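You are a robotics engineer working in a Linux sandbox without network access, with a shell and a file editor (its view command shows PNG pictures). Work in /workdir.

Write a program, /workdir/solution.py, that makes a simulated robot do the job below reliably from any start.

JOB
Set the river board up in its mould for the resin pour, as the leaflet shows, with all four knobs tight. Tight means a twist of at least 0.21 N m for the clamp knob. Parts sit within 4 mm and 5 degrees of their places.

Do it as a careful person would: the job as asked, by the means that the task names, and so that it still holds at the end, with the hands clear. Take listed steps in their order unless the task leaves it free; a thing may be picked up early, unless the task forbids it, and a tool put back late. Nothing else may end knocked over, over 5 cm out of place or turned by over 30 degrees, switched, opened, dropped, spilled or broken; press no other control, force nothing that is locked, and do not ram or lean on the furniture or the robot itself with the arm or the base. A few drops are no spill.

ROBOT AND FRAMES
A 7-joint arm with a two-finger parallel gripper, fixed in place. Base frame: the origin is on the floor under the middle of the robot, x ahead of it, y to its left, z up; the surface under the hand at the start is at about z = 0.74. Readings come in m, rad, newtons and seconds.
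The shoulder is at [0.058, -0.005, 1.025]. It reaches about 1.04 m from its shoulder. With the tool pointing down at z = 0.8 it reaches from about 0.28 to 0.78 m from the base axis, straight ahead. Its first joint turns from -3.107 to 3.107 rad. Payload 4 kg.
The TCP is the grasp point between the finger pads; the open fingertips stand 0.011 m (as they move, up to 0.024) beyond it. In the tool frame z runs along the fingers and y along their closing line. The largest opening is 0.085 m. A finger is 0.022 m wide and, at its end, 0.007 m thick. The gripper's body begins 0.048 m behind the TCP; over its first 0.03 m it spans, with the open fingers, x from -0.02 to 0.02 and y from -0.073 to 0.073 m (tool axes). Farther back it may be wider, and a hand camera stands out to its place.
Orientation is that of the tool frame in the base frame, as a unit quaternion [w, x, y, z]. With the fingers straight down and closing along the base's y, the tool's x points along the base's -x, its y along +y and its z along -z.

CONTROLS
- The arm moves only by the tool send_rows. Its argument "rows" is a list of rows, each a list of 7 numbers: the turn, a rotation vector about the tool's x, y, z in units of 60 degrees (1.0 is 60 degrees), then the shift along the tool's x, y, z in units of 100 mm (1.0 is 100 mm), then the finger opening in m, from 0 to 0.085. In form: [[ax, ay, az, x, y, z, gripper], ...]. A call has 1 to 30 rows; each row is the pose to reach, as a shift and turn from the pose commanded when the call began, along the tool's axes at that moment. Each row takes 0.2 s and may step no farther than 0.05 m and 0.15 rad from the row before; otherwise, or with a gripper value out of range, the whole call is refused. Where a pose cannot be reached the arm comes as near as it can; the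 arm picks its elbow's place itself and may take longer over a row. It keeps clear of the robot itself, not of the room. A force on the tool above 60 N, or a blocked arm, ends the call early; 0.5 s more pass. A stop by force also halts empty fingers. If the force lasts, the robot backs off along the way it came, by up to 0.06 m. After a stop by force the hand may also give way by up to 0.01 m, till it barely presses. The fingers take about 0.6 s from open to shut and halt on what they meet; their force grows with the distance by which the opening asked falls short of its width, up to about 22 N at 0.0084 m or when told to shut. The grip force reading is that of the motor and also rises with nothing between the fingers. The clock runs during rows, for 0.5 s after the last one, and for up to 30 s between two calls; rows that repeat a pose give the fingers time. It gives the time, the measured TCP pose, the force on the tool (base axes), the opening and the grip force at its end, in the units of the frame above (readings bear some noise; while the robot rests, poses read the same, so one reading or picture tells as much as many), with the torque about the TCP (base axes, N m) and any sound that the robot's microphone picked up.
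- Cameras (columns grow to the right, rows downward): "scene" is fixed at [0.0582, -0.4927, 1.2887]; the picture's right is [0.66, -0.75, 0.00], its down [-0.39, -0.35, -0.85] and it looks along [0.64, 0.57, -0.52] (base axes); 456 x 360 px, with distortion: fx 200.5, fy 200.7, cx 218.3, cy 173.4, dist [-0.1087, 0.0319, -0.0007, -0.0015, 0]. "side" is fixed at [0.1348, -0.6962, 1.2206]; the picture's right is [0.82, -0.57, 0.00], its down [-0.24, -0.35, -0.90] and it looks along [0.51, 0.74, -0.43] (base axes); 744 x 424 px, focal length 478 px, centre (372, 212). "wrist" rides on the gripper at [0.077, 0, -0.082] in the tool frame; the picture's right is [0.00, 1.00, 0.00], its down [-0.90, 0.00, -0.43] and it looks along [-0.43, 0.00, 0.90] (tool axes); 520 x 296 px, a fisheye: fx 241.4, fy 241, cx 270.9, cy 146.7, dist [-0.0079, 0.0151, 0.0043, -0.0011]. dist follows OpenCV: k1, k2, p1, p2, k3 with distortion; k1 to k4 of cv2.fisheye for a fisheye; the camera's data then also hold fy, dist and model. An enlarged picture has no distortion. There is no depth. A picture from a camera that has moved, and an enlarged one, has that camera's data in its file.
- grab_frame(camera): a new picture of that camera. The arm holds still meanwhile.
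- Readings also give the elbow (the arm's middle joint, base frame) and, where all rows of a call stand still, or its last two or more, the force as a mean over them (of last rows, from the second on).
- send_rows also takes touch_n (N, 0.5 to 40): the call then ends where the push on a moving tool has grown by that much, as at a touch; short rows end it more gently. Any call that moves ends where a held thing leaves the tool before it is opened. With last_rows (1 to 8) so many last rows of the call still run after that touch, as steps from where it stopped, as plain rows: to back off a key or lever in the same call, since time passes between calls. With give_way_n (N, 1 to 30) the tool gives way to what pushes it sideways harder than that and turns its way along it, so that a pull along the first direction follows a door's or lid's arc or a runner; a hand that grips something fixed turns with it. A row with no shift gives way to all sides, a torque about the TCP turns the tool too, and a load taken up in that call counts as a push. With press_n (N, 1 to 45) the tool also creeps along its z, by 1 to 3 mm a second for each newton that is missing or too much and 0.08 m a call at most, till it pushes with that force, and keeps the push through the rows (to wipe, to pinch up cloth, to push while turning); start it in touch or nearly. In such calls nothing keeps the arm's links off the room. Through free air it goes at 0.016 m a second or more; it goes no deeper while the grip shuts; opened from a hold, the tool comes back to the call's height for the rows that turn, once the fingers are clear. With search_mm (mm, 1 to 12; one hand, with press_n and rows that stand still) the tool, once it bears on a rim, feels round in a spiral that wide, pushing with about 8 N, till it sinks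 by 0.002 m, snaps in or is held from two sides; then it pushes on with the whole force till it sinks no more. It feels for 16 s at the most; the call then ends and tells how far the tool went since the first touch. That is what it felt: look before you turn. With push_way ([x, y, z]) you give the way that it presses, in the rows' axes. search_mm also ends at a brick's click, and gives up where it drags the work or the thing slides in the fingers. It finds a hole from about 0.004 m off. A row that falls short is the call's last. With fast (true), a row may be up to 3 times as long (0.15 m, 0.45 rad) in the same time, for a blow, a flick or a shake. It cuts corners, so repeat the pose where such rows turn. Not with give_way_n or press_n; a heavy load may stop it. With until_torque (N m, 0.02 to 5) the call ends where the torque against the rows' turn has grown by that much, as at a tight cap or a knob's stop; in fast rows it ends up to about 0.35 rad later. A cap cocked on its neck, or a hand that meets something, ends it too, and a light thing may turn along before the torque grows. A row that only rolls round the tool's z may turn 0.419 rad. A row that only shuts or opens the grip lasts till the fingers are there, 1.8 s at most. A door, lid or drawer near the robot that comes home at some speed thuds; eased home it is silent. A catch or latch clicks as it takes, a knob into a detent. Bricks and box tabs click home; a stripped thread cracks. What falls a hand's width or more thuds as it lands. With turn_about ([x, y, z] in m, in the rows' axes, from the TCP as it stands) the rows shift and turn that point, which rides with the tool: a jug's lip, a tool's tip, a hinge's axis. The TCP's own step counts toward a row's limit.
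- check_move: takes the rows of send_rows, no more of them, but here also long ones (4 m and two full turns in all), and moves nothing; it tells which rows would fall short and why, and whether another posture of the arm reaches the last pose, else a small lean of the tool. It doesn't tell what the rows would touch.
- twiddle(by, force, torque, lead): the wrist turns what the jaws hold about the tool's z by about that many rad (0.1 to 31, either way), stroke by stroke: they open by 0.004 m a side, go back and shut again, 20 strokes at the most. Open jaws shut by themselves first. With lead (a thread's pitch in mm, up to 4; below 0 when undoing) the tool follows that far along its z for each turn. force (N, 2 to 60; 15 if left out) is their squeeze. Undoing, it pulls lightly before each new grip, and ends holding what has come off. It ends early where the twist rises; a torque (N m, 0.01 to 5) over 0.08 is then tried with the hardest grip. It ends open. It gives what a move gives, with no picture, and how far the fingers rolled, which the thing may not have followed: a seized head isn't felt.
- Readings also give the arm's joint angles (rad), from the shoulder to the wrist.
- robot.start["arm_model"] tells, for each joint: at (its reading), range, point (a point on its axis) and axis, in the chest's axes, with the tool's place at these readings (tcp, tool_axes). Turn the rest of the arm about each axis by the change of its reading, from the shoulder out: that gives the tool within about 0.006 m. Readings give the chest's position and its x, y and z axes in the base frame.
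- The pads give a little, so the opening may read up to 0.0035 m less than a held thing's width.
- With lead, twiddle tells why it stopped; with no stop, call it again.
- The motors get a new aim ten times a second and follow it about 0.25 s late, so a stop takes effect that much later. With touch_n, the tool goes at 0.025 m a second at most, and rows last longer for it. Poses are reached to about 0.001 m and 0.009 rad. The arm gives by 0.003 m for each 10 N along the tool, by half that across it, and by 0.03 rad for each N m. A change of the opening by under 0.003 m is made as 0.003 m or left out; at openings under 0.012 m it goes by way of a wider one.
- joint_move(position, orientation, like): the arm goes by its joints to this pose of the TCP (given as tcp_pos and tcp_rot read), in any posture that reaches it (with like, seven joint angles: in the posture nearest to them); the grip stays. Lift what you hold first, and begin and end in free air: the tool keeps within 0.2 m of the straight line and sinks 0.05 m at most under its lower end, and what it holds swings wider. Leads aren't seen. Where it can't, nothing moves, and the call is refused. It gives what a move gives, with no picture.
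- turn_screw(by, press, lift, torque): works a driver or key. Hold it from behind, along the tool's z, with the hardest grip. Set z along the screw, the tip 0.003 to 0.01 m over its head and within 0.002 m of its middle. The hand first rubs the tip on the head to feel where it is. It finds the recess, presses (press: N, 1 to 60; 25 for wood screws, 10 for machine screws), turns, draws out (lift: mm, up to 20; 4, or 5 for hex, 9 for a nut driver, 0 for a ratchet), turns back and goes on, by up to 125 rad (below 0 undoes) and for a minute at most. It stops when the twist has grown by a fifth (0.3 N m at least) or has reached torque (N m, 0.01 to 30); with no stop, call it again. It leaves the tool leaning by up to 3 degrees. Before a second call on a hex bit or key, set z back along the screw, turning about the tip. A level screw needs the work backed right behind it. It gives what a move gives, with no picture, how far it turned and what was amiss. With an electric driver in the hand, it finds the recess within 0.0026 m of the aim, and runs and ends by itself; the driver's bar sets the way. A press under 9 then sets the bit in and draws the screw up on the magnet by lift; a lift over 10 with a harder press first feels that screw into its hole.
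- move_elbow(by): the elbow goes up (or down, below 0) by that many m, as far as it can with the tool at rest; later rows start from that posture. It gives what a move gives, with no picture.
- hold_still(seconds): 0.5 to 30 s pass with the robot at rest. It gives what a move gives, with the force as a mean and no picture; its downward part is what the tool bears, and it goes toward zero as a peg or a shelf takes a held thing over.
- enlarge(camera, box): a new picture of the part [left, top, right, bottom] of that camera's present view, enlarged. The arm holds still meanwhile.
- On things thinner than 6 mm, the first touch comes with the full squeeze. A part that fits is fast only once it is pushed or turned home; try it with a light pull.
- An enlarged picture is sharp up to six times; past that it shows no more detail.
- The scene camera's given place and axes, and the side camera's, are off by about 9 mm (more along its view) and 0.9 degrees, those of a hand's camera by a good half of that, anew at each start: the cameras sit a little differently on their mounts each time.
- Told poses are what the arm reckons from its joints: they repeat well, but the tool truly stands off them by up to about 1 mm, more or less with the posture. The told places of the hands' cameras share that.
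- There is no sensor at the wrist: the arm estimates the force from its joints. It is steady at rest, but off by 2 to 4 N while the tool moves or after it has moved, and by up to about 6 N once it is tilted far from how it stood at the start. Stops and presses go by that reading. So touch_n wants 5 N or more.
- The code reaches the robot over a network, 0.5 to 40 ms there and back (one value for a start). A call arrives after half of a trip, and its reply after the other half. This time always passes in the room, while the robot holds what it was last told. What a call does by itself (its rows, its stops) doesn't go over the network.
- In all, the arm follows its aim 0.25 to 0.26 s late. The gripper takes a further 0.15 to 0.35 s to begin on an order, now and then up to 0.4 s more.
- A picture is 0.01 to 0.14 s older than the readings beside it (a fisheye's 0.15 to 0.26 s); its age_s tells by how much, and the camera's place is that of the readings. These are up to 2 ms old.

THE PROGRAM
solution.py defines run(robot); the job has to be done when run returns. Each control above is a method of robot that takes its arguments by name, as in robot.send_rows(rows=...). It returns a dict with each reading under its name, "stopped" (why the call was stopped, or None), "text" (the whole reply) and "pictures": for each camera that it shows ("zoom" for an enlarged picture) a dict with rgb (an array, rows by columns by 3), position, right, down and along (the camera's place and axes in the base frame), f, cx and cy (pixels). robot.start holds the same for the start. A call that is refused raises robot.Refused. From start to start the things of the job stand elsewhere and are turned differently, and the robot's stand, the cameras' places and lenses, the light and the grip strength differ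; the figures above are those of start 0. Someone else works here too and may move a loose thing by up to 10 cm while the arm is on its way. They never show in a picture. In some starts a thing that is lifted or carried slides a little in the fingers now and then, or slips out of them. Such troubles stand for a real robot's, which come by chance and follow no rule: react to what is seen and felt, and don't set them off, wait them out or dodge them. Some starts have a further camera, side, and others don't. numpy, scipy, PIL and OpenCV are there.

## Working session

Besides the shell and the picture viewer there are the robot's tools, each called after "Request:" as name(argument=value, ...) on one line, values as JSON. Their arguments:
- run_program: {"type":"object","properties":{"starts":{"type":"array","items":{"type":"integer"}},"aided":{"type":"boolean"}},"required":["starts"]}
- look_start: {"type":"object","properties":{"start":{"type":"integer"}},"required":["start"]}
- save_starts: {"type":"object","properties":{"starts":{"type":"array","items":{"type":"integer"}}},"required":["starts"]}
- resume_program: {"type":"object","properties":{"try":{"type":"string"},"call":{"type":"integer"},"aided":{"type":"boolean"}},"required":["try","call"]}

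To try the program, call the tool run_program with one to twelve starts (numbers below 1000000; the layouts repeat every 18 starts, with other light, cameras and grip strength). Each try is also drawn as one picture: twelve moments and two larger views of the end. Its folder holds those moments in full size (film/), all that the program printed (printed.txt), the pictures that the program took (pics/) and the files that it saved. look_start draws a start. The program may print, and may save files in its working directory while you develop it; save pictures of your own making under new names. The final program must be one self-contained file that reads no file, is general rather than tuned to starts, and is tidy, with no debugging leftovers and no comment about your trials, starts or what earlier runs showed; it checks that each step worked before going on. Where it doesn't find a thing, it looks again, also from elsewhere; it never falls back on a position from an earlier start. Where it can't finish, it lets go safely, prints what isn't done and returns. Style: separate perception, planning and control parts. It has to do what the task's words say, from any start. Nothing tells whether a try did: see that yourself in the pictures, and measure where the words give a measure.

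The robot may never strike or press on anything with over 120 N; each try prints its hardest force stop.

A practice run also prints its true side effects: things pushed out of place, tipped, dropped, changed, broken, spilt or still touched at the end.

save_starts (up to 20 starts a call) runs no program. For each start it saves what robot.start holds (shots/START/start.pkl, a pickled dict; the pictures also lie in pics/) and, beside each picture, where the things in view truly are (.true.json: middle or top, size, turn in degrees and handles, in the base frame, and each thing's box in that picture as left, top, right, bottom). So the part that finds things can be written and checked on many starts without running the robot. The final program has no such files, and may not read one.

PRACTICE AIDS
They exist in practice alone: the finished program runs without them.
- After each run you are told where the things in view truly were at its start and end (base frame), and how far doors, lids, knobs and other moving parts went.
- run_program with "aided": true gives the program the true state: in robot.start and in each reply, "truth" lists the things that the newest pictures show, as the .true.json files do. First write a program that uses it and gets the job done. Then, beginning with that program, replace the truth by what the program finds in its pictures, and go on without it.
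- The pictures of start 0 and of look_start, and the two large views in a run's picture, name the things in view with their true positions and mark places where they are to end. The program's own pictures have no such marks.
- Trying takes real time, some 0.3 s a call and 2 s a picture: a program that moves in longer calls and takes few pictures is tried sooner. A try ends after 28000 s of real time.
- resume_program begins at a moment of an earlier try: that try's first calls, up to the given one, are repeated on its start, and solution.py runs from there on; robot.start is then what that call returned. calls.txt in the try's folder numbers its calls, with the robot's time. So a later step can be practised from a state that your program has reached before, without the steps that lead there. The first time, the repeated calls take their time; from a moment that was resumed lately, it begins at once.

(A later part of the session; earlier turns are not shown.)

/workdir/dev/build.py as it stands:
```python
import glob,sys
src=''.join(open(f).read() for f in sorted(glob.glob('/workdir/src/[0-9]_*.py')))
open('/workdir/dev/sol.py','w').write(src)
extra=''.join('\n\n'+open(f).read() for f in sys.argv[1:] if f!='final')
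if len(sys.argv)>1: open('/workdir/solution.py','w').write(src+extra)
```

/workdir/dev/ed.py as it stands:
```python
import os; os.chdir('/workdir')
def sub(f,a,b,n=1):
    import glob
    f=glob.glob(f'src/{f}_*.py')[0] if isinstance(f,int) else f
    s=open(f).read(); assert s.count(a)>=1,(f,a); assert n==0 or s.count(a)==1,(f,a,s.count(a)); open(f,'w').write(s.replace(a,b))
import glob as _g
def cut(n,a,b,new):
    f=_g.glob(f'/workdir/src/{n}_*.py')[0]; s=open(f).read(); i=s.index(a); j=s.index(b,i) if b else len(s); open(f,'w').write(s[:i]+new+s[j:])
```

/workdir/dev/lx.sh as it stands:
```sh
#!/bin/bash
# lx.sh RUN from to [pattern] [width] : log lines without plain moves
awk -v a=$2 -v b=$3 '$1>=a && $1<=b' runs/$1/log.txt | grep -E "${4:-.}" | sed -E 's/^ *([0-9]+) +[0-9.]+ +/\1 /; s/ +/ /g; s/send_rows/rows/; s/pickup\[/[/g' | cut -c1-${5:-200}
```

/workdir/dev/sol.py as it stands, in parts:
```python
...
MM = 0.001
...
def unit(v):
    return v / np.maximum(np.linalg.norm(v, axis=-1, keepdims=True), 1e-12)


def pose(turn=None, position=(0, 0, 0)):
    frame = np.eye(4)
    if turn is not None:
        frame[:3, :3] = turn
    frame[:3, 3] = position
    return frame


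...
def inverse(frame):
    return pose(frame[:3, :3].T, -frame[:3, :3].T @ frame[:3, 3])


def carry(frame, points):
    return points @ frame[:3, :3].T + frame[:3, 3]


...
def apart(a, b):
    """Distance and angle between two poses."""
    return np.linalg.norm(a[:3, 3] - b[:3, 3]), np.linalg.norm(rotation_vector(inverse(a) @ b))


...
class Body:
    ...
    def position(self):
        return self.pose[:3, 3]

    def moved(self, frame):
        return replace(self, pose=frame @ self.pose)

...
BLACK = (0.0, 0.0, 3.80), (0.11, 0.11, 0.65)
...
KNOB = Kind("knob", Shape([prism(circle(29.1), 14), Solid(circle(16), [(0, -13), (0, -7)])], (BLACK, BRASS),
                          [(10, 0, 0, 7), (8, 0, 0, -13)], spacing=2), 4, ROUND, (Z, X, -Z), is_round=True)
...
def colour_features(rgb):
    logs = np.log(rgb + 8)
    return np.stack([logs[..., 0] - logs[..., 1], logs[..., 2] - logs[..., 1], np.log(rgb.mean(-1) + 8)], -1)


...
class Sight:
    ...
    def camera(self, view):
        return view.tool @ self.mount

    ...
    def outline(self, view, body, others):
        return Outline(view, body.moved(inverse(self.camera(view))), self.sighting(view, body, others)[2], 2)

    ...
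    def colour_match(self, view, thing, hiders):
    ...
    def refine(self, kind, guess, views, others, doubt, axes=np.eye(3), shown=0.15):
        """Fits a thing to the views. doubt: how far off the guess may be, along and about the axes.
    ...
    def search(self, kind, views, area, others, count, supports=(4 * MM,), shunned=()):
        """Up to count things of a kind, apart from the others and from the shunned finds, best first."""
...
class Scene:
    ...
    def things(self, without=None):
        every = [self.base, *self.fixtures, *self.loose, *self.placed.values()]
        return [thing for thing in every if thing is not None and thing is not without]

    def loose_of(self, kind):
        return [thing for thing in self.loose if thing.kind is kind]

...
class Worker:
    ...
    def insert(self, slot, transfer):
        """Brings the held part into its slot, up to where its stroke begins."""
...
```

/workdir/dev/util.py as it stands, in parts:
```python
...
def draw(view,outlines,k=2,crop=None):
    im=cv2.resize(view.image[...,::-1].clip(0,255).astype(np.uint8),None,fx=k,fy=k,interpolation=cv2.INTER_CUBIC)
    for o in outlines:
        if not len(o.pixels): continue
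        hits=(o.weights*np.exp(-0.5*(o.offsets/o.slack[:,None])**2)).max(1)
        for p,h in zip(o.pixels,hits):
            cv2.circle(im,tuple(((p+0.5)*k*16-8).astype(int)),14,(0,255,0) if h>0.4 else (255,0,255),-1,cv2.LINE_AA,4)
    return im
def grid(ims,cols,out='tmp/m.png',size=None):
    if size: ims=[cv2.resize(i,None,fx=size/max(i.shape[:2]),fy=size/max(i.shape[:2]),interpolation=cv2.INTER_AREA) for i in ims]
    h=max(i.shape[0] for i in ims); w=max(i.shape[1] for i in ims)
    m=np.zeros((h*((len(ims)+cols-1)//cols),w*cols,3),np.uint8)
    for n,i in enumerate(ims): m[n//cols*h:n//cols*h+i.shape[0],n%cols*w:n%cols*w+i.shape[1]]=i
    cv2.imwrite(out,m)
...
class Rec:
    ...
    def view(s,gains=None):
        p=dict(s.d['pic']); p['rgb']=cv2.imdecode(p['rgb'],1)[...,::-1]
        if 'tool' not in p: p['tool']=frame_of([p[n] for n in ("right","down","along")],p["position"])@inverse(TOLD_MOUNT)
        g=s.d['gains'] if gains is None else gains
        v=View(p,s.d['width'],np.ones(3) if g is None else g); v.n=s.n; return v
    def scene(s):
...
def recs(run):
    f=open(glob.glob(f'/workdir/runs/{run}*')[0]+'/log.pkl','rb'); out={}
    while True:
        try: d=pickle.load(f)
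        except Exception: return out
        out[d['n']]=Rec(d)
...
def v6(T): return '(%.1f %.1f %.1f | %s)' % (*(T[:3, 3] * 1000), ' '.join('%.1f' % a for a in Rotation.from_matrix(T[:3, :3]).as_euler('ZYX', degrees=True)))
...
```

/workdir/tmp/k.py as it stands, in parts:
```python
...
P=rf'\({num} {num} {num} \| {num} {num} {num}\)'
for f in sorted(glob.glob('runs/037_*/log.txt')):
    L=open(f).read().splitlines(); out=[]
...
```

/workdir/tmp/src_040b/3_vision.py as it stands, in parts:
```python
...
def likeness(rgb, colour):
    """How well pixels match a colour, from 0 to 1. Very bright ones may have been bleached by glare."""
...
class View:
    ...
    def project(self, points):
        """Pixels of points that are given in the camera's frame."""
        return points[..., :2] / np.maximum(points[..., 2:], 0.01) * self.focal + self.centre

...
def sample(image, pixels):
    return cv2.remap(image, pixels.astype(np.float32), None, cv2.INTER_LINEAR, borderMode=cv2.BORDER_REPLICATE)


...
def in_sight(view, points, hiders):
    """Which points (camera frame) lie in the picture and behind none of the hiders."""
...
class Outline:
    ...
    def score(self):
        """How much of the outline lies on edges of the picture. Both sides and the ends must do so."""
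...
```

```bash
cd /workdir && cat > tmp/t_k.py <<'E'
import sys; sys.path.insert(0,'dev')
from util import *
R=recs('041_start7021'); ns=sorted(R); ims=[]
def crop(n,overlay):
    v=R[n].view(); sc=R[n].scene()
    ks=[t for t in sc.loose if t.kind is KNOB and t.position[1]<-0.43]
    k=4
    im=draw(v,[sc.sight.outline(v,t,sc.things()) for t in ks] if overlay else [],k)
    c=(v.project(carry(inverse(sc.sight.camera(v)),ks[0].position[None]))[0]*k).astype(int)
    h=300; im=cv2.copyMakeBorder(im,h,h,h,h,0); im=im[c[1]:c[1]+2*h,c[0]:c[0]+2*h].copy()
    cv2.putText(im,str(n),(5,20),0,0.7,(0,0,255),2); 
    if overlay:
        doubt = (1.5 * MM, 1.5 * MM, 0.7 * MM, 0.005, 0.005, 0.01)
        t=sc.sight.refine(KNOB,ks[0].pose,[v],sc.things(ks[0]),doubt); o=sc.sight.outline(v,t,sc.things(ks[0]))
        print(n,t.quality,apart(t.pose,ks[0].pose),o.share,o.score(),sc.sight.colour_match(v,t,[]))
    return im
for o in (0,1):
    ims+=[crop(n,o) for n in (105,123,128)]
grid(ims,3,size=500)
E
python tmp/t_k.py; grep -n "class Outline" -A75 src/3_vision.py
```

```text
105 0.48377703083356133 (np.float64(0.0007834931507878909), np.float64(0.005370858044901043)) 1.0 0.534551646404157 0.43215325
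123 0.5058877096525677 (np.float64(0.0006717378589022896), np.float64(0.0024360745731224673)) 1.0 0.5058877096525677 0.6477218
128 0.2795279742693337 (np.float64(0.0015972642822170795), np.float64(0.0034631178512859904)) 1.0 0.5395878117594207 0.15574272
95:class Outline:
96-    """The edges of a body (camera frame) that a view should show, and the edges found near them."""
97-
98-    def __init__(self, view, body, hiders, span):
99-        shape = body.shape
100-        facing = np.einsum("nij,nj->ni", shape.edge_faces, inverse(body.pose)[:3, 3] - shape.edge_points) > 0
101-        rim = facing[:, 0] != facing[:, 1]
102-        drawn = np.flatnonzero(rim | (shape.is_sharp & facing.any(1)))
103-        own = in_sight(view, carry(body.pose, shape.edge_points[drawn]), [body])
104-        outside = ~view.shows(carry(body.pose, shape.edge_points[drawn]))
105-        chosen = drawn[own][in_sight(view, carry(body.pose, shape.edge_points[drawn[own]]), hiders)]
106-        self.view, self.points = view, shape.edge_points[chosen]
107-        self.is_end = (np.abs(shape.edge_ways[chosen, 0]) < 0.7) | shape.is_mark[chosen]
108-        self.share = len(chosen) / max(own.sum() + outside.sum(), 1)
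109-        self.pixels = self.pixels_at(body.pose)
110-        way = view.project(carry(body.pose, self.points + 0.1 * MM * shape.edge_ways[chosen])) - self.pixels
111-        inward = self.points - 0.1 * MM * shape.edge_faces[chosen].sum(1)
112-        self.normals = unit(way[:, ::-1] * (1, -1))
113-        self.normals[((view.project(carry(body.pose, inward)) - self.pixels) * self.normals).sum(1) < 0] *= -1
114-        # An edge counts by its length in the picture; a crease between two lit faces counts half.
115-        scale = view.focal / np.maximum(carry(body.pose, self.points)[:, 2], 0.02)
116-        self.worth = np.minimum(np.linalg.norm(way, axis=1) / (0.1 * MM * scale), 1)
117-        self.worth *= np.where(rim[chosen] | shape.is_mark[chosen], 1, 0.5)
118-        self.slack = np.hypot(0.7, 0.25 * MM * scale)
119-        self.offsets = self.weights = np.zeros((0, 4))
120-        if len(chosen):
121-            self.offsets, self.weights = view.edges_across(self.pixels, self.normals, span, shape.edge_colours[chosen])
122-
123-    def pixels_at(self, frame):
124-        return self.view.project(carry(frame, self.points))
125-
126-    def travel(self, frame):
127-        """How far each edge moves across itself when the body goes to that pose."""
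128-        return ((self.pixels_at(frame) - self.pixels) * self.normals).sum(1)
129-
130-    def score(self):
131-        """How much of the outline lies on edges of the picture. Both sides and the ends must do so."""
132-        hits = (self.weights * np.exp(-0.5 * (self.offsets / self.slack[:, None]) ** 2)).max(1, initial=0)
133-        overall = hits @ self.worth / (self.worth.sum() + 2)
134-        is_left = self.normals @ np.linalg.eigh(self.normals.T @ self.normals)[1][:, 1] > 0
135-        left, right, ends = ((hits @ (self.worth * part) + 3 * overall) / (self.worth @ part + 3)
136-                             for part in (is_left, ~is_left, self.is_end))
137-        return np.sqrt(np.sqrt(left * right) * ends)
138-
139-
140-def match_edges(sightings, poses_for, doubt, span):
141-    """Finds the parameters that lay the shapes' outlines on the edges of the pictures.
142-
143-    sightings: (view, shape, hiders) for each outline, the hiders in the camera's frame.
144-    poses_for: gives the shapes' poses in the camera's frame for a vector of parameters.
145-    doubt: how far each parameter may be from zero. span: how far to look, in pixels.
146-    Returns the parameters and the outlines that they give."""
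147-    doubt = np.asarray(doubt, float)
148-    size, noise = len(doubt), np.random.default_rng(0)
149-
150-    def outlines_at(guess, reach):
151-        return [Outline(view, Body(shape, frame), hiders, reach)
152-                for (view, shape, hiders), frame in zip(sightings, poses_for(guess * doubt))]
153-
154-    guess = np.zeros(size)
155-    for reach, tries in ((span, 32), (max(span / 3, 2.5), 8), (2, 1)):
156-        outlines = outlines_at(guess, reach)
157-        offsets, weights, worth, slack = (np.concatenate([getattr(outline, name) for outline in outlines])
158-                                          for name in ("offsets", "weights", "worth", "slack"))
159-        if len(worth) < 8:
160-            break
161-        slopes = np.column_stack([
162-            np.concatenate([outline.travel(frame) for outline, frame in zip(outlines, poses_for(near * doubt))])
163-            for near in guess + 0.01 * np.eye(size)]) / 0.01
164-        # One more unknown: all edges may lie a little inside or outside the shape's.
165-        slopes, prior, eye = np.c_[slopes, 0.6 * slack], np.r_[guess, 0], np.eye(size + 1)
166-        worth = worth * min(1, 30 * len(outlines) / worth.sum())
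167-        scatter = np.linalg.inv(eye + slopes.T @ slopes * 4 * size / (len(worth) * reach ** 2))
168-        steps = noise.multivariate_normal(np.zeros(size + 1), scatter, tries)
169-        steps[0] = 0
170-        for blur in np.geomspace(max(reach / 3, 1), 0.8, 6).tolist() + [0.8] * 3:
```

View /workdir/tmp/m.png

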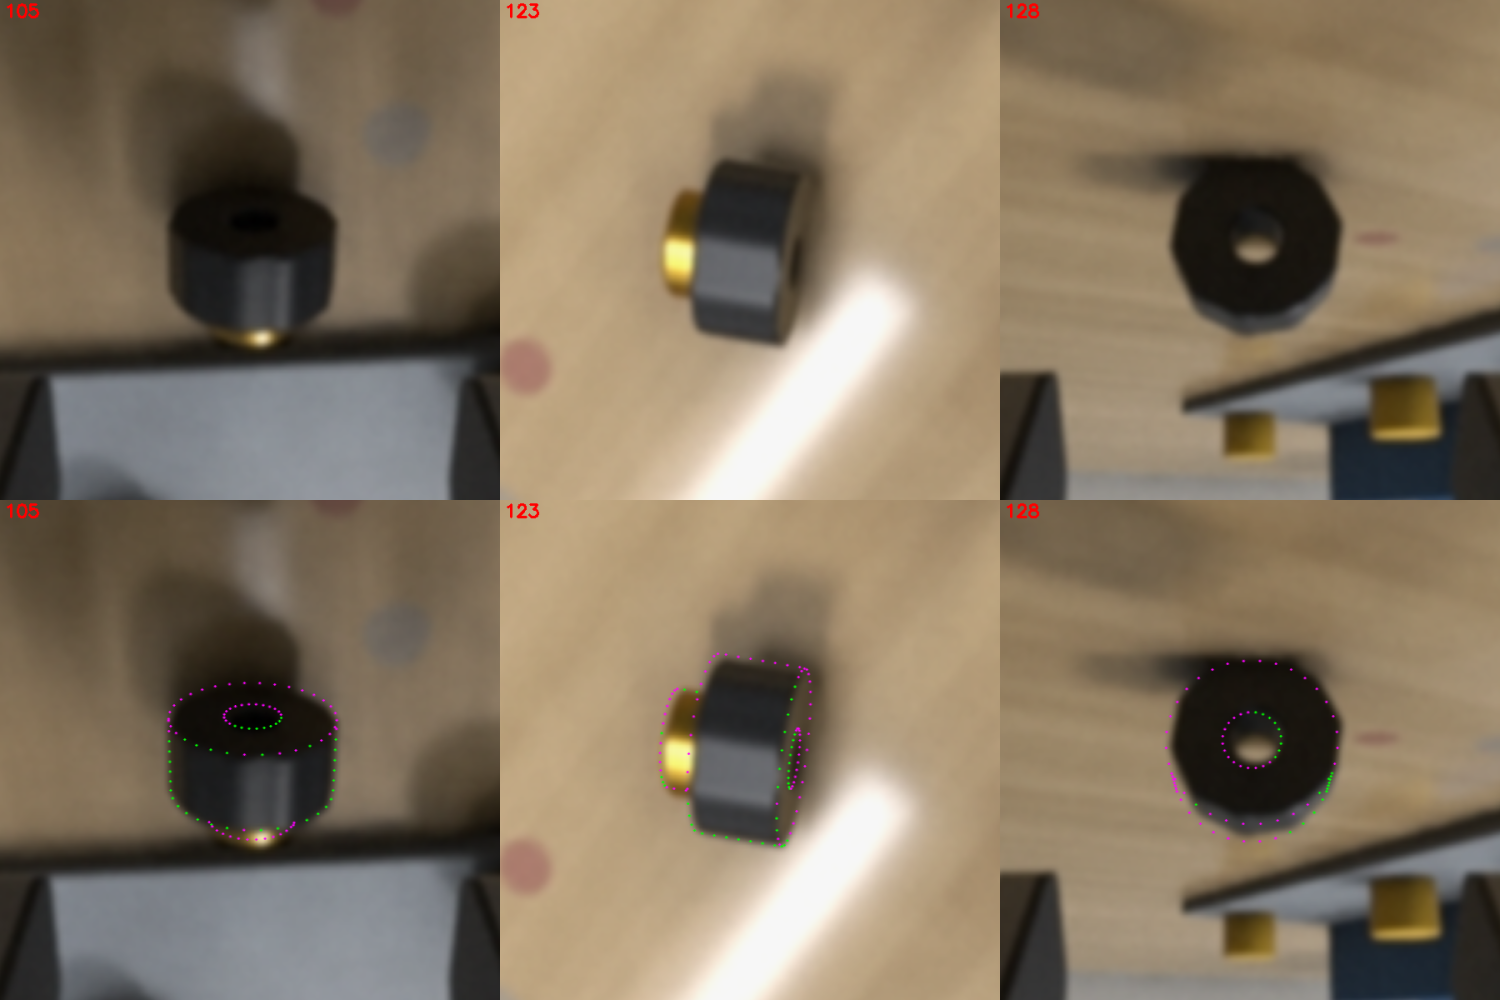

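```bash
cd /workdir && sed -n 1,94p src/3_vision.py; cat > tmp/t_c.py <<'E'
import sys; sys.path.insert(0,'dev')
from util import *
def stats(run,n,near):
    R=recs(run); ns=sorted(R); n=min(ns,key=lambda x:abs(x-n)); v=R[n].view(); sc=R[n].scene()
    t=min(sc.loose_of(KNOB),key=lambda t:np.linalg.norm(t.position[:2]-near)); shape=t.shape; body=t.moved(inverse(sc.sight.camera(v)))
    rays = unit(inverse(body.pose)[:3, 3] - shape.face_points)
    ch=np.flatnonzero((rays*shape.face_normals).sum(1)>0.3); ch=ch[in_sight(v,carry(body.pose,shape.face_points[ch]),[body])]
    px=sample(v.image,v.project(carry(body.pose,shape.face_points[ch]))[None])[0]
    top=(shape.face_normals[ch,2]>0.9); side=(abs(shape.face_normals[ch,2])<0.1)&(shape.face_points[ch,2]>-7*MM)
    for nm,m in (('top',top),('side',side)):
        if m.sum(): print(run,n,nm,np.median(px[m],0).round(1),likeness(px[m],BLACK).mean().round(2))
for n in (105,123,128): stats('041_start7021',n,(.5,-.5))
for n in (797,801,1044,1048): stats('040_start7021',n,(.54,-.45))
E
python tmp/t_c.py
```

```text
# ======================================================================================
# Perception
# ======================================================================================

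def colour_features(rgb):
    logs = np.log(rgb + 8)
    return np.stack([logs[..., 0] - logs[..., 1], logs[..., 2] - logs[..., 1], np.log(rgb.mean(-1) + 8)], -1)


def likeness(rgb, colour):
    """How well pixels match a colour, from 0 to 1. Very bright ones may have been bleached by glare."""
    middle, width = np.moveaxis(np.float32(colour), -2, 0)
    plain = colour_features(rgb)
    restored = plain.copy()
    restored[..., :2] /= np.clip((np.log(255 + 8) - plain[..., 2:]) / 0.35, 0.5, 1)
    miss = np.minimum(*((((features - middle) / width) ** 2).sum(-1) for features in (plain, restored)))
    return 1 / (1 + (miss / 2) ** 2)


def white_balance(pictures):
    """The gains that take out the colour cast of pictures which show mostly grey things and pale wood."""
    pixels = np.vstack([picture["rgb"][::12, ::12].reshape(-1, 3) for picture in pictures]).astype(float)
    tints = colour_features(pixels[(pixels.min(1) > 50) & (pixels.max(1) < 245)])[:, :2]

    def nearness(tint):
        return np.exp(-((tints - tint) ** 2).sum(1) / (2 * 0.07 ** 2))

    casts = np.array(list(itertools.product(np.linspace(-0.4, 0.4, 17), repeat=2)))
    cast = max(casts, key=lambda cast: nearness(cast).sum() * nearness(cast + (0.17, -0.3)).sum())
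    for _ in range(6):
        cast = np.average(tints, 0, nearness(cast))
    gains = np.exp([-cast[0], 0, -cast[1]])
    return gains / gains.mean()


class View:
    """An undistorted picture of the hand camera, with the tool's pose and opening at that time."""

    def __init__(self, picture, opening, gains):
        self.tool, self.opening = picture["tool"], opening
        self.focal = picture["f"]
        self.centre = np.array([picture["cx"], picture["cy"]]) - 0.5
        balanced = np.minimum(picture["rgb"] * gains, 255 * gains.min())      # glare stays white
        self.image = cv2.GaussianBlur(balanced.astype(np.float32), (0, 0), 0.7)
        self.extent = np.array(self.image.shape[1::-1])
        self.slopes = [cv2.Scharr(self.image, cv2.CV_32F, *order) / 32 for order in ((1, 0), (0, 1))]
        self.light = cv2.GaussianBlur(self.image.mean(2), (0, 0), 2) + 20

    def project(self, points):
        """Pixels of points that are given in the camera's frame."""
        return points[..., :2] / np.maximum(points[..., 2:], 0.01) * self.focal + self.centre

    def shows(self, points, border=3):
        pixels = self.project(points)
        return (points[..., 2] > 0.02) & ((pixels > border) & (pixels < self.extent - 1 - border)).all(-1)

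    def edges_across(self, pixels, normals, span, colours, count=4):
        """The clearest edges along each normal: their offsets in pixels and their weights (0 to 1).
        Each edge should have its colour on the side that its normal points to."""
        steps = np.arange(-np.ceil(span) - 1, np.ceil(span) + 1.25, 0.5)
        track = pixels[:, None] + steps[:, None] * normals[:, None]
        right, down = (sample(slope, track) for slope in self.slopes)
        nx, ny = normals.T[:, :, None, None]
        across = np.linalg.norm(right * nx + down * ny, axis=2)
        along = np.linalg.norm(right * ny - down * nx, axis=2)
        before, here, after = across[:, :-2], across[:, 1:-1], across[:, 2:]
        contrast = np.maximum(across - 0.7 * along, 0)[:, 1:-1] / sample(self.light, track)[:, 1:-1]
        inner = likeness(sample(self.image, track[:, 1:-1] + 2.5 * normals[:, None]), colours[:, None])
        weights = clarity(contrast) * ((here > before) & (here >= after))
        weights *= np.minimum(0.3 + 1.5 * inner, 1)
        offsets = steps[1:-1] + 0.25 * (after - before) / np.maximum(2 * here - before - after, 1e-6)
        best = np.argsort(-weights, axis=1)[:, :count]
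        return np.take_along_axis(np.clip(offsets, -99, 99), best, 1), np.take_along_axis(weights, best, 1)


def sample(image, pixels):
    return cv2.remap(image, pixels.astype(np.float32), None, cv2.INTER_LINEAR, borderMode=cv2.BORDER_REPLICATE)


def clarity(contrast):
    return contrast ** 2 / (contrast ** 2 + 0.05 ** 2)


def in_sight(view, points, hiders):
    """Which points (camera frame) lie in the picture and behind none of the hiders."""
    seen = view.shows(points)
    for hider in hiders:
        if seen.any():
            seen[seen] = ~hider.blocks(np.zeros(3), points[seen])
    return seen


041_start7021 105 top [17.2 14.2  9.2] 0.07
041_start7021 105 side [35.2 33.6 31.9] 0.84
041_start7021 123 side [59.5 59.  58.4] 0.64
041_start7021 128 top [24.7 21.  15.1] 0.19
040_start7021 797 side [48.9 42.7 39.2] 0.74
040_start7021 801 top [25.8 21.1 14.3] 0.14
040_start7021 801 side [74.3 76.5 80. ] 0.73
040_start7021 1044 side [47.2 48.6 50.2] 0.66
040_start7021 1049 top [29.1 25.2 19.2] 0.36
040_start7021 1049 side [47.2 47.2 47.6] 0.79
```

```bash
cd /workdir && cat > tmp/t_q.py <<'E'
import sys,re; sys.path.insert(0,'dev')
from util import *
import sol
old=sol.likeness
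def new(rgb, colour):
    middle, width = np.moveaxis(np.float32(colour), -2, 0)
    plain = colour_features(rgb)
    restored = plain.copy()
    restored[..., :2] /= np.clip((np.log(255 + 8) - plain[..., 2:]) / 0.35, 0.5, 1)
    restored[..., :2] *= np.clip(plain[..., 2:] - 2.8, 0.4, 1)
    miss = np.minimum(*((((features - middle) / width) ** 2).sum(-1) for features in (plain, restored)))
    return 1 / (1 + (miss / 2) ** 2)
runs=sorted(glob.glob('runs/04[01]_*')+glob.glob('runs/037_*'))
for run in runs:
    L=[l for l in open(run+'/log.txt') if re.search(r'review \[v\d+ v\d+\] knob',l) and float(re.search(r'\)q([\d.]+)',l).group(1))<0.62]
    if not L: continue
    R=recs(run[5:]); ns=sorted(R)
    for l in L[:4]:
        a,b=map(int,re.search(r'v(\d+) v(\d+)',l).groups()); sc=R[b].scene(); V=[R[a].view(),R[b].view()]
        x=[float(s) for s in re.search(r'knob\(([^)]*)\)',l).group(1).replace('|','').split()]
        P=pose(Rotation.from_euler('ZYX',x[3:],degrees=True).as_matrix(),np.array(x[:3])/1000)
        others=[t for t in sc.things() if not(t.kind is KNOB and np.linalg.norm(t.position-P[:3,3])<0.02)]
        q=[]
        for f in (old,new):
            sol.likeness=f
            t=sc.sight.refine(KNOB,P,V,others,(MM,MM,.5*MM,.01,.01,.02)); q.append(round(float(t.quality),2))
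            c=[n for n in ns if n>b][:1]
            if c and np.linalg.norm(R[c[0]].view().tool[:3,3]-P[:3,3])<0.09:
                q.append(('close',round(float(sc.sight.refine(KNOB,P,[R[c[0]].view()],others,(1.5 * MM, 1.5 * MM, 0.7 * MM, 0.005, 0.005, 0.01)).quality),2)))
        print(run[5:],b,v6(P),q,flush=True)
E
python -W ignore tmp/t_q.py
```

```text
037_start3997 713 (539.0 -453.2 755.4 | 85.9 -90.0 0.0) [0.57, ('close', 0.44), 0.58, ('close', 0.58)]
037_start3997 729 (539.3 -442.0 746.8 | -3.5 0.5 93.5) [0.17, 0.17]
037_start3998 861 (310.8 -291.0 755.6 | -1.9 -89.9 -6.2) [0.5, ('close', 0.67), 0.51, ('close', 0.72)]
037_start4005 629 (358.8 -188.6 754.8 | -2.0 -90.0 0.0) [0.6, ('close', 0.71), 0.61, ('close', 0.76)]
037_start4008 725 (327.6 -402.2 754.3 | 91.0 -90.0 0.0) [0.53, ('close', 0.4), 0.55, ('close', 0.56)]
037_start4009 743 (216.9 -245.1 755.1 | -33.9 -79.4 89.8) [0.54, ('close', 0.52), 0.56, ('close', 0.64)]
037_start4009 768 (418.1 -320.5 753.5 | 6.6 0.0 0.0) [0.59, ('close', 0.55), 0.59, ('close', 0.56)]
040_start7006 600 (311.2 -204.1 754.7 | 16.1 -90.0 0.0) [0.58, ('close', 0.7), 0.62, ('close', 0.76)]
040_start7008 624 (347.1 -385.5 756.4 | 28.4 -27.4 41.4) [0.58, ('close', 0.68), 0.66, ('close', 0.69)]
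040_start7013 650 (255.0 -290.0 755.1 | -0.8 -90.0 0.0) [0.54, ('close', 0.73), 0.57, ('close', 0.77)]
040_start7019 608 (324.2 -418.2 756.5 | -22.4 -48.1 17.0) [0.59, ('close', 0.66), 0.61, ('close', 0.67)]
040_start7021 797 (538.9 -452.4 754.4 | 86.7 -90.0 0.0) [0.49, ('close', 0.4), 0.5, ('close', 0.58)]
040_start7021 813 (547.2 -440.3 755.1 | -46.5 87.7 -41.6) [0.46, 0.47]
040_start7021 819 (546.2 -439.6 755.4 | -6.8 -89.9 2.2) [0.43, 0.47]
040_start7021 873 (572.2 -88.7 804.3 | 0.9 1.6 96.6) [0.29, 0.31]
040_start7029 616 (358.9 -188.2 755.0 | -2.5 -90.0 0.0) [0.58, ('close', 0.67), 0.58, ('close', 0.72)]
040_start7032 642 (328.2 -403.3 755.0 | 90.3 -90.0 0.0) [0.56, ('close', 0.44), 0.6, ('close', 0.59)]
040_start7033 719 (218.8 -246.5 755.5 | -35.2 -17.3 90.0) [0.57, ('close', 0.51), 0.58, ('close', 0.57)]
041_start4008 67 (327.7 -402.4 754.4 | 90.7 -90.0 0.0) [0.55, ('close', 0.35), 0.59, ('close', 0.57)]
041_start7021 101 (538.7 -452.6 754.8 | 86.5 -90.0 0.0) [0.5, ('close', 0.48), 0.51, ('close', 0.6)]
041_start7021 123 (500.2 -539.6 754.9 | -51.9 -89.9 82.1) [0.56, ('close', 0.28), 0.56, ('close', 0.63)]
041_start7033 122 (218.5 -246.6 755.0 | 55.5 -90.0 0.0) [0.57, ('close', 0.51), 0.59, ('close', 0.57)]
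```

```bash
cd /workdir && cat > tmp/e43.py <<'E'
import sys; sys.path.insert(0,'dev')
from ed import *
sub(3,'''    """How well pixels match a colour, from 0 to 1. Very bright ones may have been bleached by glare."""
''','''    """How well pixels match a colour, from 0 to 1. Very bright ones may have been bleached by glare,
    and very dark ones tinted by their surroundings."""
''')
sub(3,'''/ 0.35, 0.5, 1)
''','''/ 0.35, 0.5, 1)
    restored[..., :2] *= np.clip(plain[..., 2:] - 2.8, 0.4, 1)
''')
E
python tmp/e43.py && python dev/resume.py 040_start7021 769 && tail -5 solution.py | cut -c1-100
```

```text
_run2=run
def run(robot):
    for k,v in _STATE['start'].items(): robot.start.setdefault(k,v)
    robot.start.update(_STATE['start'])
    _run2(robot)
```

Request:
resume_program(try="040_start7021", call=769)

```text
start 7021: the program ran to its end; ended at 3958 s after 910 calls; force stops 0; side effects: none; picture: runs/042_start7021/film.png
truly, at the start (base frame, m): mould base middle [0.63, 0.03, 0.785], turned -90.0 degrees; long mould wall middle [0.574, 0.458, 0.768], turned 2.0 degrees; short mould wall middle [0.681, -0.287, 0.768], turned -90.0 degrees; hold-down bar middle [0.661, -0.177, 0.756], turned -90.0 degrees; long mould wall middle [0.575, 0.409, 0.768], turned 2.0 degrees; short mould wall middle [0.681, -0.342, 0.768], turned -90.0 degrees; hold-down bar middle [0.661, -0.232, 0.756], turned -90.0 degrees; dark wood slab middle [0.577, 0.348, 0.758], turned 2.0 degrees; pale wood slab middle [0.579, 0.253, 0.758], turned 2.0 degrees; bow-tie key middle [0.425, -0.128, 0.752], turned 120.0 degrees; bow-tie key middle [0.49, -0.233, 0.763], turned -90.0 degrees; bow-tie key middle [0.49, -0.288, 0.763], turned -90.0 degrees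; pressure pad middle [0.741, -0.401, 0.758], turned -90.0 degrees; pressure pad middle [0.702, -0.449, 0.752], turned -176.0 degrees; pressure pad middle [0.631, -0.401, 0.758], turned -90.0 degrees; pressure pad middle [0.569, -0.38, 0.758], turned -59.0 degrees
truly, at the end (base frame, m): mould base middle [0.629, 0.03, 0.785], turned -90.0 degrees; long mould wall middle [0.549, 0.031, 0.78], turned -90.0 degrees; short mould wall middle [0.629, -0.1, 0.78], turned -90.0 degrees; hold-down bar middle [0.629, 0.125, 0.808], turned -90.0 degrees; long mould wall middle [0.708, 0.031, 0.78], turned 90.0 degrees; short mould wall middle [0.628, 0.162, 0.78], turned -90.0 degrees; hold-down bar middle [0.628, -0.064, 0.808], turned -90.0 degrees; dark wood slab middle [0.585, 0.032, 0.77], turned -90.0 degrees; pale wood slab middle [0.671, 0.032, 0.77], turned -90.0 degrees; bow-tie key middle [0.635, -0.016, 0.775], turned -90.0 degrees; bow-tie key middle [0.632, 0.032, 0.775], turned -90.0 degrees; bow-tie key middle [0.626, 0.08, 0.775], turned -90.0 degrees; pressure pad middle [0.677, -0.064, 0.79], turned -75.0 degrees; pressure pad middle [0.582, 0.126, 0.79], turned 32.0 degrees; pressure pad middle [0.582, -0.064, 0.79], turned -56.0 degrees; pressure pad middle [0.678, 0.126, 0.79], turned 11.0 degrees
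Setback: the knob didn't go in.
Setback: there is no way to look at that place.
Setback: there is no way to look at that place.
Setback: there is no way to look at that place.
Setback: there is no way to look at that place.
Setback: there is no way to look at that place.
Setback: there is no way to look at that place.
Setback: the bar doesn't sit fast in its place.
Setback: the bar jammed.
Setback: the bar jammed.
Setback: no pad was found.
Setback: the bar jammed.
Setback: the bar jammed.
Setback: the bar jammed.
Setback: the bar jammed.
Setback: the bar jammed.
Setback: the bar jammed.
The board is set up and its knobs are tight.
placed 19 clock 3958 real 3645 cpu 522
```

```bash
cd /workdir && bash dev/lx.sh 042_start7021 769 1700 '[<>!]|AUDIT|audit|review' | cut -c1-200 | head -150
```

```text
769 > fill [slot knob[ 95. -79.]] 
769 > survey [-4] 
791 review [v772 v775 v778 v781 v784 v787 v791] None gone [] 0.0s
791 < search knob -> [knob(539.1 -453.4 755.7 | -97.0 -90.0 -177.9)q0.52 knob(789.6 -659.7 759.4 | 83.5 -68.1 6.2)q0.36] 16.0s
791 > inspect [knob(539.1 -453.4 755.7 | -97.0 -90.0 -177.9)q0.52 0] 
797 review [v794 v797] knob(538.8 -452.6 754.6 | 99.5 -90.0 -13.1)q0.51 gone [] 1.8s
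797 < staging knob(538.8 -452.6 754.6 | 99.5 -90.0 -13.1)q0.51 -> transfer[[(18.6 0.0 0.0 | 0.0 -90.0 0.0) w29.1 b20 o51.1 c0.01] goal(520.0 -280.0 762.5 | 120.0 -90.0 0.0) o39.1 c3.95] 
797 > pick [knob(538.8 -452.6 754.6 | 99.5 -90.0 -13.1)q0.51 [(18.6 0.0 0.0 | 0.0 -90.0 0.0) w29.1 b20 o51.1 c0.01] [v794 v797]] 
805 > set_down [(520.0 -280.0 762.5 | 120.0 -90.0 0.0) 0.0391] 
808 < in_hand -> knob(-0.1 0.1 18.6 | -1.5 89.8 -1.6)q0.60 
808 > lower [(520.1 -280.0 781.1 | -59.9 -0.2 -180.0) 0.0040] 
811 < lower -> -0.0000 
811 > release [0.0391] 
813 > inspect [knob(520.4 -280.3 762.5 | 47.5 -89.7 72.4)q0.60] 
819 review [v816 v819] knob(523.5 -279.4 762.2 | 42.2 -89.7 79.1)q0.60 gone [] 1.5s
819 < staging knob(523.5 -279.4 762.2 | 42.2 -89.7 79.1)q0.60 -> transfer[[(16.1 0.0 9.3 | 180.0 -60.0 180.0) w29.1 b21 o51.1 c3.94] goal(520.0 -260.0 761.0 | -120.0 0.0 0.0) o39.1 c5.11] 
819 > pick [knob(523.5 -279.4 762.2 | 42.2 -89.7 79.1)q0.60 [(16.1 0.0 9.3 | 180.0 -60.0 180.0) w29.1 b21 o51.1 c3.94] [v816 v819]] 
827 > set_down [(520.0 -260.0 761.0 | -120.0 0.0 0.0) 0.0391] 
831 < in_hand -> knob(-0.5 0.0 18.6 | -179.8 60.2 180.0)q0.86 
831 > lower [(512.0 -273.8 770.7 | 60.3 -60.2 179.7) 0.0040] 
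833 < lower -> -0.0009 
833 > release [0.0391] 
835 > inspect [knob(520.4 -260.1 760.2 | -120.1 0.3 -0.0)q0.86] 
843 review [v840 v843] knob(520.3 -260.0 761.5 | 66.2 0.0 0.0)q0.73 gone [] 1.6s
843 < transfer knob(520.3 -260.0 761.5 | 66.2 0.0 0.0)q0.73 -> transfer[[(-0.0 0.0 18.6 | 150.0 0.0 180.0) w29.0 b12 o51.0 c0.78] goal(548.8 -64.4 837.5 | -165.1 0.0 0.0) o39.0 c0.78] 
843 > pick [knob(520.3 -260.0 761.5 | 66.2 0.0 0.0)q0.73 [(-0.0 0.0 18.6 | 150.0 0.0 180.0) w29.0 b12 o51.0 c0.78] [v840 v843]] 
851 > insert [slot knob[ 95. -79.] transfer[[(-0.0 0.0 18.6 | 150.0 0.0 180.0) w29.0 b12 o51.0 c0.78] goal(548.8 -64.4 837.5 | -165.1 0.0 0.0) o39.0 c0.78]] 
855 < in_hand -> knob(-0.4 -0.0 18.7 | 150.1 -0.3 -179.8)q0.78 
856 > lower [(549.1 -64.6 856.3 | -15.1 0.3 -180.0) 0.0065] 
859 < lower -> 0.0107 
859 > work_in [(548.6 -64.4 837.6 | -165.2 0.0 0.0) 10] 
863 < in_hand -> knob(-1.0 0.1 17.9 | 150.1 -0.3 -179.7)q0.70 
863 < work_in -> 0.0103 
863 > straighten [] {'at_top': True}
864 > pull [0.0176] 
868 < in_hand -> knob(-1.2 0.0 18.1 | 150.1 -0.4 -179.7)q0.78 
869 > lower [(550.1 -64.8 855.7 | -15.1 0.5 -179.9) 0.0065] 
871 < lower -> 0.0097 
871 > work_in [(548.8 -64.4 837.6 | -165.2 0.0 0.0) 10] 
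875 < in_hand -> knob(-1.6 0.1 17.0 | 150.1 -0.4 -179.6)q0.70 
875 < work_in -> 0.0095 
875 > straighten [] {'at_top': True}
876 > pull [0.0185] 
880 < in_hand -> knob(-1.6 0.0 17.0 | 150.1 -0.4 -179.6)q0.75 
881 > lower [(550.3 -64.8 854.7 | -15.1 0.6 -179.9) 0.0065] 
883 < lower -> 0.0094 
883 > work_in [(548.5 -64.4 837.7 | -165.2 0.0 0.0) 10] 
887 < in_hand -> knob(-1.6 -0.0 17.0 | 150.1 -0.5 -179.6)q0.70 
887 < work_in -> 0.0093 
887 > straighten [] {'at_top': True}
888 > pull [0.0176] 
892 < in_hand -> knob(-1.6 0.0 17.0 | 150.1 -0.5 -179.6)q0.75 
893 > lower [(550.3 -64.8 854.7 | -15.1 0.6 -179.9) 0.0065] 
895 < lower -> 0.0094 
895 > work_in [(548.6 -64.3 837.7 | -165.2 0.0 0.0) 10] 
899 < in_hand -> knob(-1.6 0.1 16.9 | 150.1 -0.6 -179.5)q0.64 
899 < work_in -> 0.0094 
899 > straighten [] {'at_top': True}
900 > pull [0.0177] 
901 ! insert the knob didn't go in
901 ! fill the knob didn't go in
901 > recover [] 
901 > put_aside [] 
901 > set_down [(520.0 -240.0 761.0 | 30.0 0.0 0.0) 0.0393] 
906 < in_hand -> knob(-1.7 0.0 17.0 | 149.9 -0.6 -179.5)q0.59 
906 > lower [(518.1 -240.0 778.0 | -179.9 0.8 -179.9) 0.0040] 
908 < lower -> -0.0018 
908 > release [0.0393] 
910 > look_at_mould [] 
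921 audit slot bar[95. 0.] -> bar(627.7 -64.3 808.0 | -0.1 -0.0 -0.1)q0.26
927 audit slot bar[95. 0.] -> bar(625.0 -64.4 813.6 | -0.1 0.0 -0.1)q0.29
927 < search bar -> [] 11.1s
927 AUDIT lost [slot bar[95. 0.]] won [] base base(628.0 29.9 760.2 | -90.2 0.0 0.0)q0.81
927 > fill [slot bar[95. 0.]] 
927 > survey [8] 
949 < search knob -> [] 4.4s
949 review [v930 v933 v936 v939 v942 v946 v949] None gone [knob(788.6 -662.5 760.3 | 85.6 -57.8 4.7)q0.17] 4.8s
949 < search bar -> [bar(915.9 307.6 748.0 | -0.2 0.1 4.5)q0.61] 8.1s
949 < search knob -> [knob(810.3 -658.6 755.3 | 84.5 -57.5 -175.4)q0.37] 11.8s
949 > inspect [bar(915.9 307.6 748.0 | -0.2 0.1 4.5)q0.61 0] 
949 ! inspect there is no way to look at that place
949 ! fill there is no way to look at that place
949 > recover [] 
949 > fill [slot bar[95. 0.]] 
949 > inspect [bar(915.9 307.6 748.0 | -0.2 0.1 4.5)q0.61 60] 
949 ! inspect there is no way to look at that place
949 ! fill there is no way to look at that place
949 > recover [] 
949 > fill [slot bar[95. 0.]] 
949 > inspect [bar(915.9 307.6 748.0 | -0.2 0.1 4.5)q0.61 -60] 
949 ! inspect there is no way to look at that place
949 ! fill there is no way to look at that place
949 > recover [] 
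949 > fill [slot bar[95. 0.]] 
949 > survey [-12] 
970 < search knob -> [] 1.0s
970 review [v952 v955 v958 v961 v964 v967 v970] None gone [knob(804.5 -662.7 754.5 | -3.3 -87.1 -91.0)q0.11] 1.3s
970 < search knob -> [knob(573.0 -83.7 794.5 | 91.1 -90.0 179.9)q0.55] 13.1s
970 > inspect [bar(915.9 307.6 748.0 | -0.2 0.1 4.5)q0.61 0] 
970 ! inspect there is no way to look at that place
970 ! fill there is no way to look at that place
970 > recover [] 
970 > clear_away [knob(573.0 -83.7 794.5 | 91.1 -90.0 179.9)q0.55] 
970 > inspect [knob(573.0 -83.7 794.5 | 91.1 -90.0 179.9)q0.55 0] 
976 < search knob -> [] 22.6s
976 review [v973 v976] knob(572.7 -84.2 805.2 | -0.8 3.4 -99.3)q0.36 gone [knob(572.7 -84.2 805.2 | -0.8 3.4 -99.3)q0.36] 24.3s
976 > fill [slot bar[95. 0.]] 
976 > inspect [bar(915.9 307.6 748.0 | -0.2 0.1 4.5)q0.61 60] 
976 ! inspect there is no way to look at that place
976 ! fill there is no way to look at that place
976 > recover [] 
976 > fill [slot bar[95. 0.]] 
976 > inspect [bar(915.9 307.6 748.0 | -0.2 0.1 4.5)q0.61 -60] 
976 ! inspect there is no way to look at that place
976 ! fill there is no way to look at that place
976 > recover [] 
976 > fill [slot bar[95. 0.]] 
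976 > survey [16] 
997 review [v979 v982 v985 v988 v991 v994 v997] None gone [] 0.0s
997 < search bar -> [] 9.9s
997 < search knob -> [] 14.2s
997 > look_at_mould [60] 
1003 < find_at slot bar[95. 0.] -> bar(627.8 -64.3 808.0 | -0.1 0.0 -0.2)q0.32
1003 < search bar -> [] 13.2s
1003 > survey [0] 
1025 review [v1006 v1009 v1013 v1016 v1019 v1022 v1025] None gone [] 0.0s
1025 < search bar -> [] 9.3s
1025 < search knob -> [] 13.1s
1025 > look_at_mould [-60] 
1031 < find_at slot bar[95. 0.] -> bar(627.6 -65.1 806.9 | -0.1 -0.1 -0.5)q0.37
1031 > look_at_mould [0] 
1037 < find_at slot bar[95. 0.] -> bar(627.5 -64.2 808.8 | -0.1 0.0 -0.1)q0.27
1037 > look_at_mould [60] 
1043 < find_at slot bar[95. 0.] -> bar(627.8 -64.3 808.0 | -0.1 0.0 -0.2)q0.31
1043 > look_at_mould [-60] 
1049 < find_at slot bar[95. 0.] -> bar(627.8 -64.9 807.6 | -0.2 -0.0 -0.4)q0.35
1049 < search bar -> [bar(620.1 -117.8 790.3 | 0.5 -2.4 73.2)q0.57] 14.8s
1049 audit slot pad[95. 47.] -> pad(676.0 -63.4 789.9 | -90.1 -0.0 0.0)q0.05
1049 audit slot pad[ 95. -47.] -> pad(580.3 -62.9 790.5 | -90.2 -0.0 -0.0)q0.07
1055 audit slot pad[95. 47.] -> pad(677.3 -64.0 790.0 | -90.1 -0.0 0.0)q0.04
1061 audit slot pad[ 95. -47.] -> pad(581.3 -64.8 790.2 | -90.2 -0.0 0.0)q0.04
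1061 < search pad -> [] 15.8s
1061 < search pad -> [] 12.8s
1061 AUDIT lost [slot pad[95. 47.] slot pad[ 95. -47.]] won [slot knob[ 95. -79.]] base base(628.2 29.6 760.2 | -90.2 0.0 0.0)q0.81
1061 ! fill the bar doesn't sit fast in its place
1061 > recover [] 
1061 > clear_away [bar(620.1 -117.8 790.3 | 0.5 -2.4 73.2)q0.57] 
1061 > inspect [bar(620.1 -117.8 790.3 | 0.5 -2.4 73.2)q0.57 0] 
1067 < search bar -> [bar(628.0 -64.4 809.1 | -0.0 0.3 0.3)q0.73] 9.0s
1067 review [v1064 v1067] bar(624.2 -125.9 750.3 | -0.0 -0.7 95.8)q0.36 gone [bar(624.2 -125.9 750.3 | -0.0 -0.7 95.8)q0.36] 9.8s
```

```bash
cd /workdir && diff -r tmp/src_040 src | head -200
```

```text
diff -r tmp/src_040/3_vision.py src/3_vision.py
13c13,14
<     """How well pixels match a colour, from 0 to 1. Very bright ones may have been bleached by glare."""
---
>     """How well pixels match a colour, from 0 to 1. Very bright ones may have been bleached by glare,
>     and very dark ones tinted by their surroundings."""
17a19
>     restored[..., :2] *= np.clip(plain[..., 2:] - 2.8, 0.4, 1)
diff -r tmp/src_040/4_sight.py src/4_sight.py
350c350,351
<     that turned out to be false or of no use, so that a search doesn't bring them up again."""
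---
>     that turned out to be false or of no use, so that a search doesn't bring them up again.
>     least is the quality that a loose part has to show from close by."""
354c355
<         self.base = None
---
>         self.base, self.least = None, DOUBTFUL
374a376,380
>     def take(self, thing):
>         """Records a part as being in the hand. What was rejected where it lay was no false find."""
>         self.loose.remove(thing)
>         self.rejected = [other for other in self.rejected if not other.overlaps(thing)]
> 
376,377c382,385
<         """Forgets what was rejected, and takes the better finds back where a part is still missing."""
<         for thing in distinct(self.rejected, [*self.loose, *self.placed.values()], DOUBTFUL):
---
>         """Asks for less until the next part is placed, forgets what was rejected, and takes the better
>         finds back where a part is still missing."""
>         self.least = max(self.least - 0.06, PLAUSIBLE)
>         for thing in distinct(self.rejected, [*self.loose, *self.placed.values()], self.least):
405c413,422
<         self.search_parts(views, area, [kind], np.array([4, 22, 42, 60]) * MM, DOUBTFUL)
---
>         self.search_parts(views, area, [kind], np.array([4, 22, 42, 60]) * MM, self.least)
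> 
>     def find_top_of(self, thing):
>         """A part that looks the same either way up and has toppled off a tray has its top away from that.
>         Its pose is made to say so, and it then gets stood up as it stood before."""
>         flips = [thing.pose @ turn for turn in thing.kind.same if turn[2, 2] < 0]
>         ends = carry(thing.pose, np.outer((1, -1), Z) * 5 * MM)
>         gaps = [tray.distance(ends, 1) for tray in self.fixtures if tray.kind in TRAYS]
>         if flips and gaps and abs(thing.pose[2, 2]) < 0.7 and not thing.is_on_end and np.argmin(gaps) % 2 == 0:
>             thing.pose = max(flips, key=lambda flip: flip[2, :3] @ thing.pose[2, :3])
416c433
<                 if thing.quality < (DOUBTFUL / 2 if thing.is_on_end else DOUBTFUL):      # end-on, little of it shows
---
>                 if thing.quality < (self.least / 2 if thing.is_on_end else self.least):    # end-on, little of it shows
538c555
<         self.placed[slot] = replace(thing, pose=levelled(like))
---
>         self.placed[slot], self.least = replace(thing, pose=levelled(like)), DOUBTFUL
diff -r tmp/src_040/5_planning.py src/5_planning.py
123c123,124
<     """All the ways to hold a thing of a kind."""
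---
>     """All the ways to hold a thing of a kind. The fingertips have to reach a round one's middle,
>     or they squeeze it out."""
130c131
<         for depth in np.array([5, 0, -5, -7.5]) * MM:
---
>         for depth in np.array((5, 0) if kind.is_round else (5, 0, -5, -7.5)) * MM:
diff -r tmp/src_040/6_control.py src/6_control.py
137a138,139
>         if self.held and "left the tool" in self.arm.stopped:
>             self.arm.grip(0)
257c259
<         self.scene.loose.remove(thing)
---
>         self.scene.take(thing)
diff -r tmp/src_040/7_job.py src/7_job.py
54a55
>                 scene.find_top_of(part)
```

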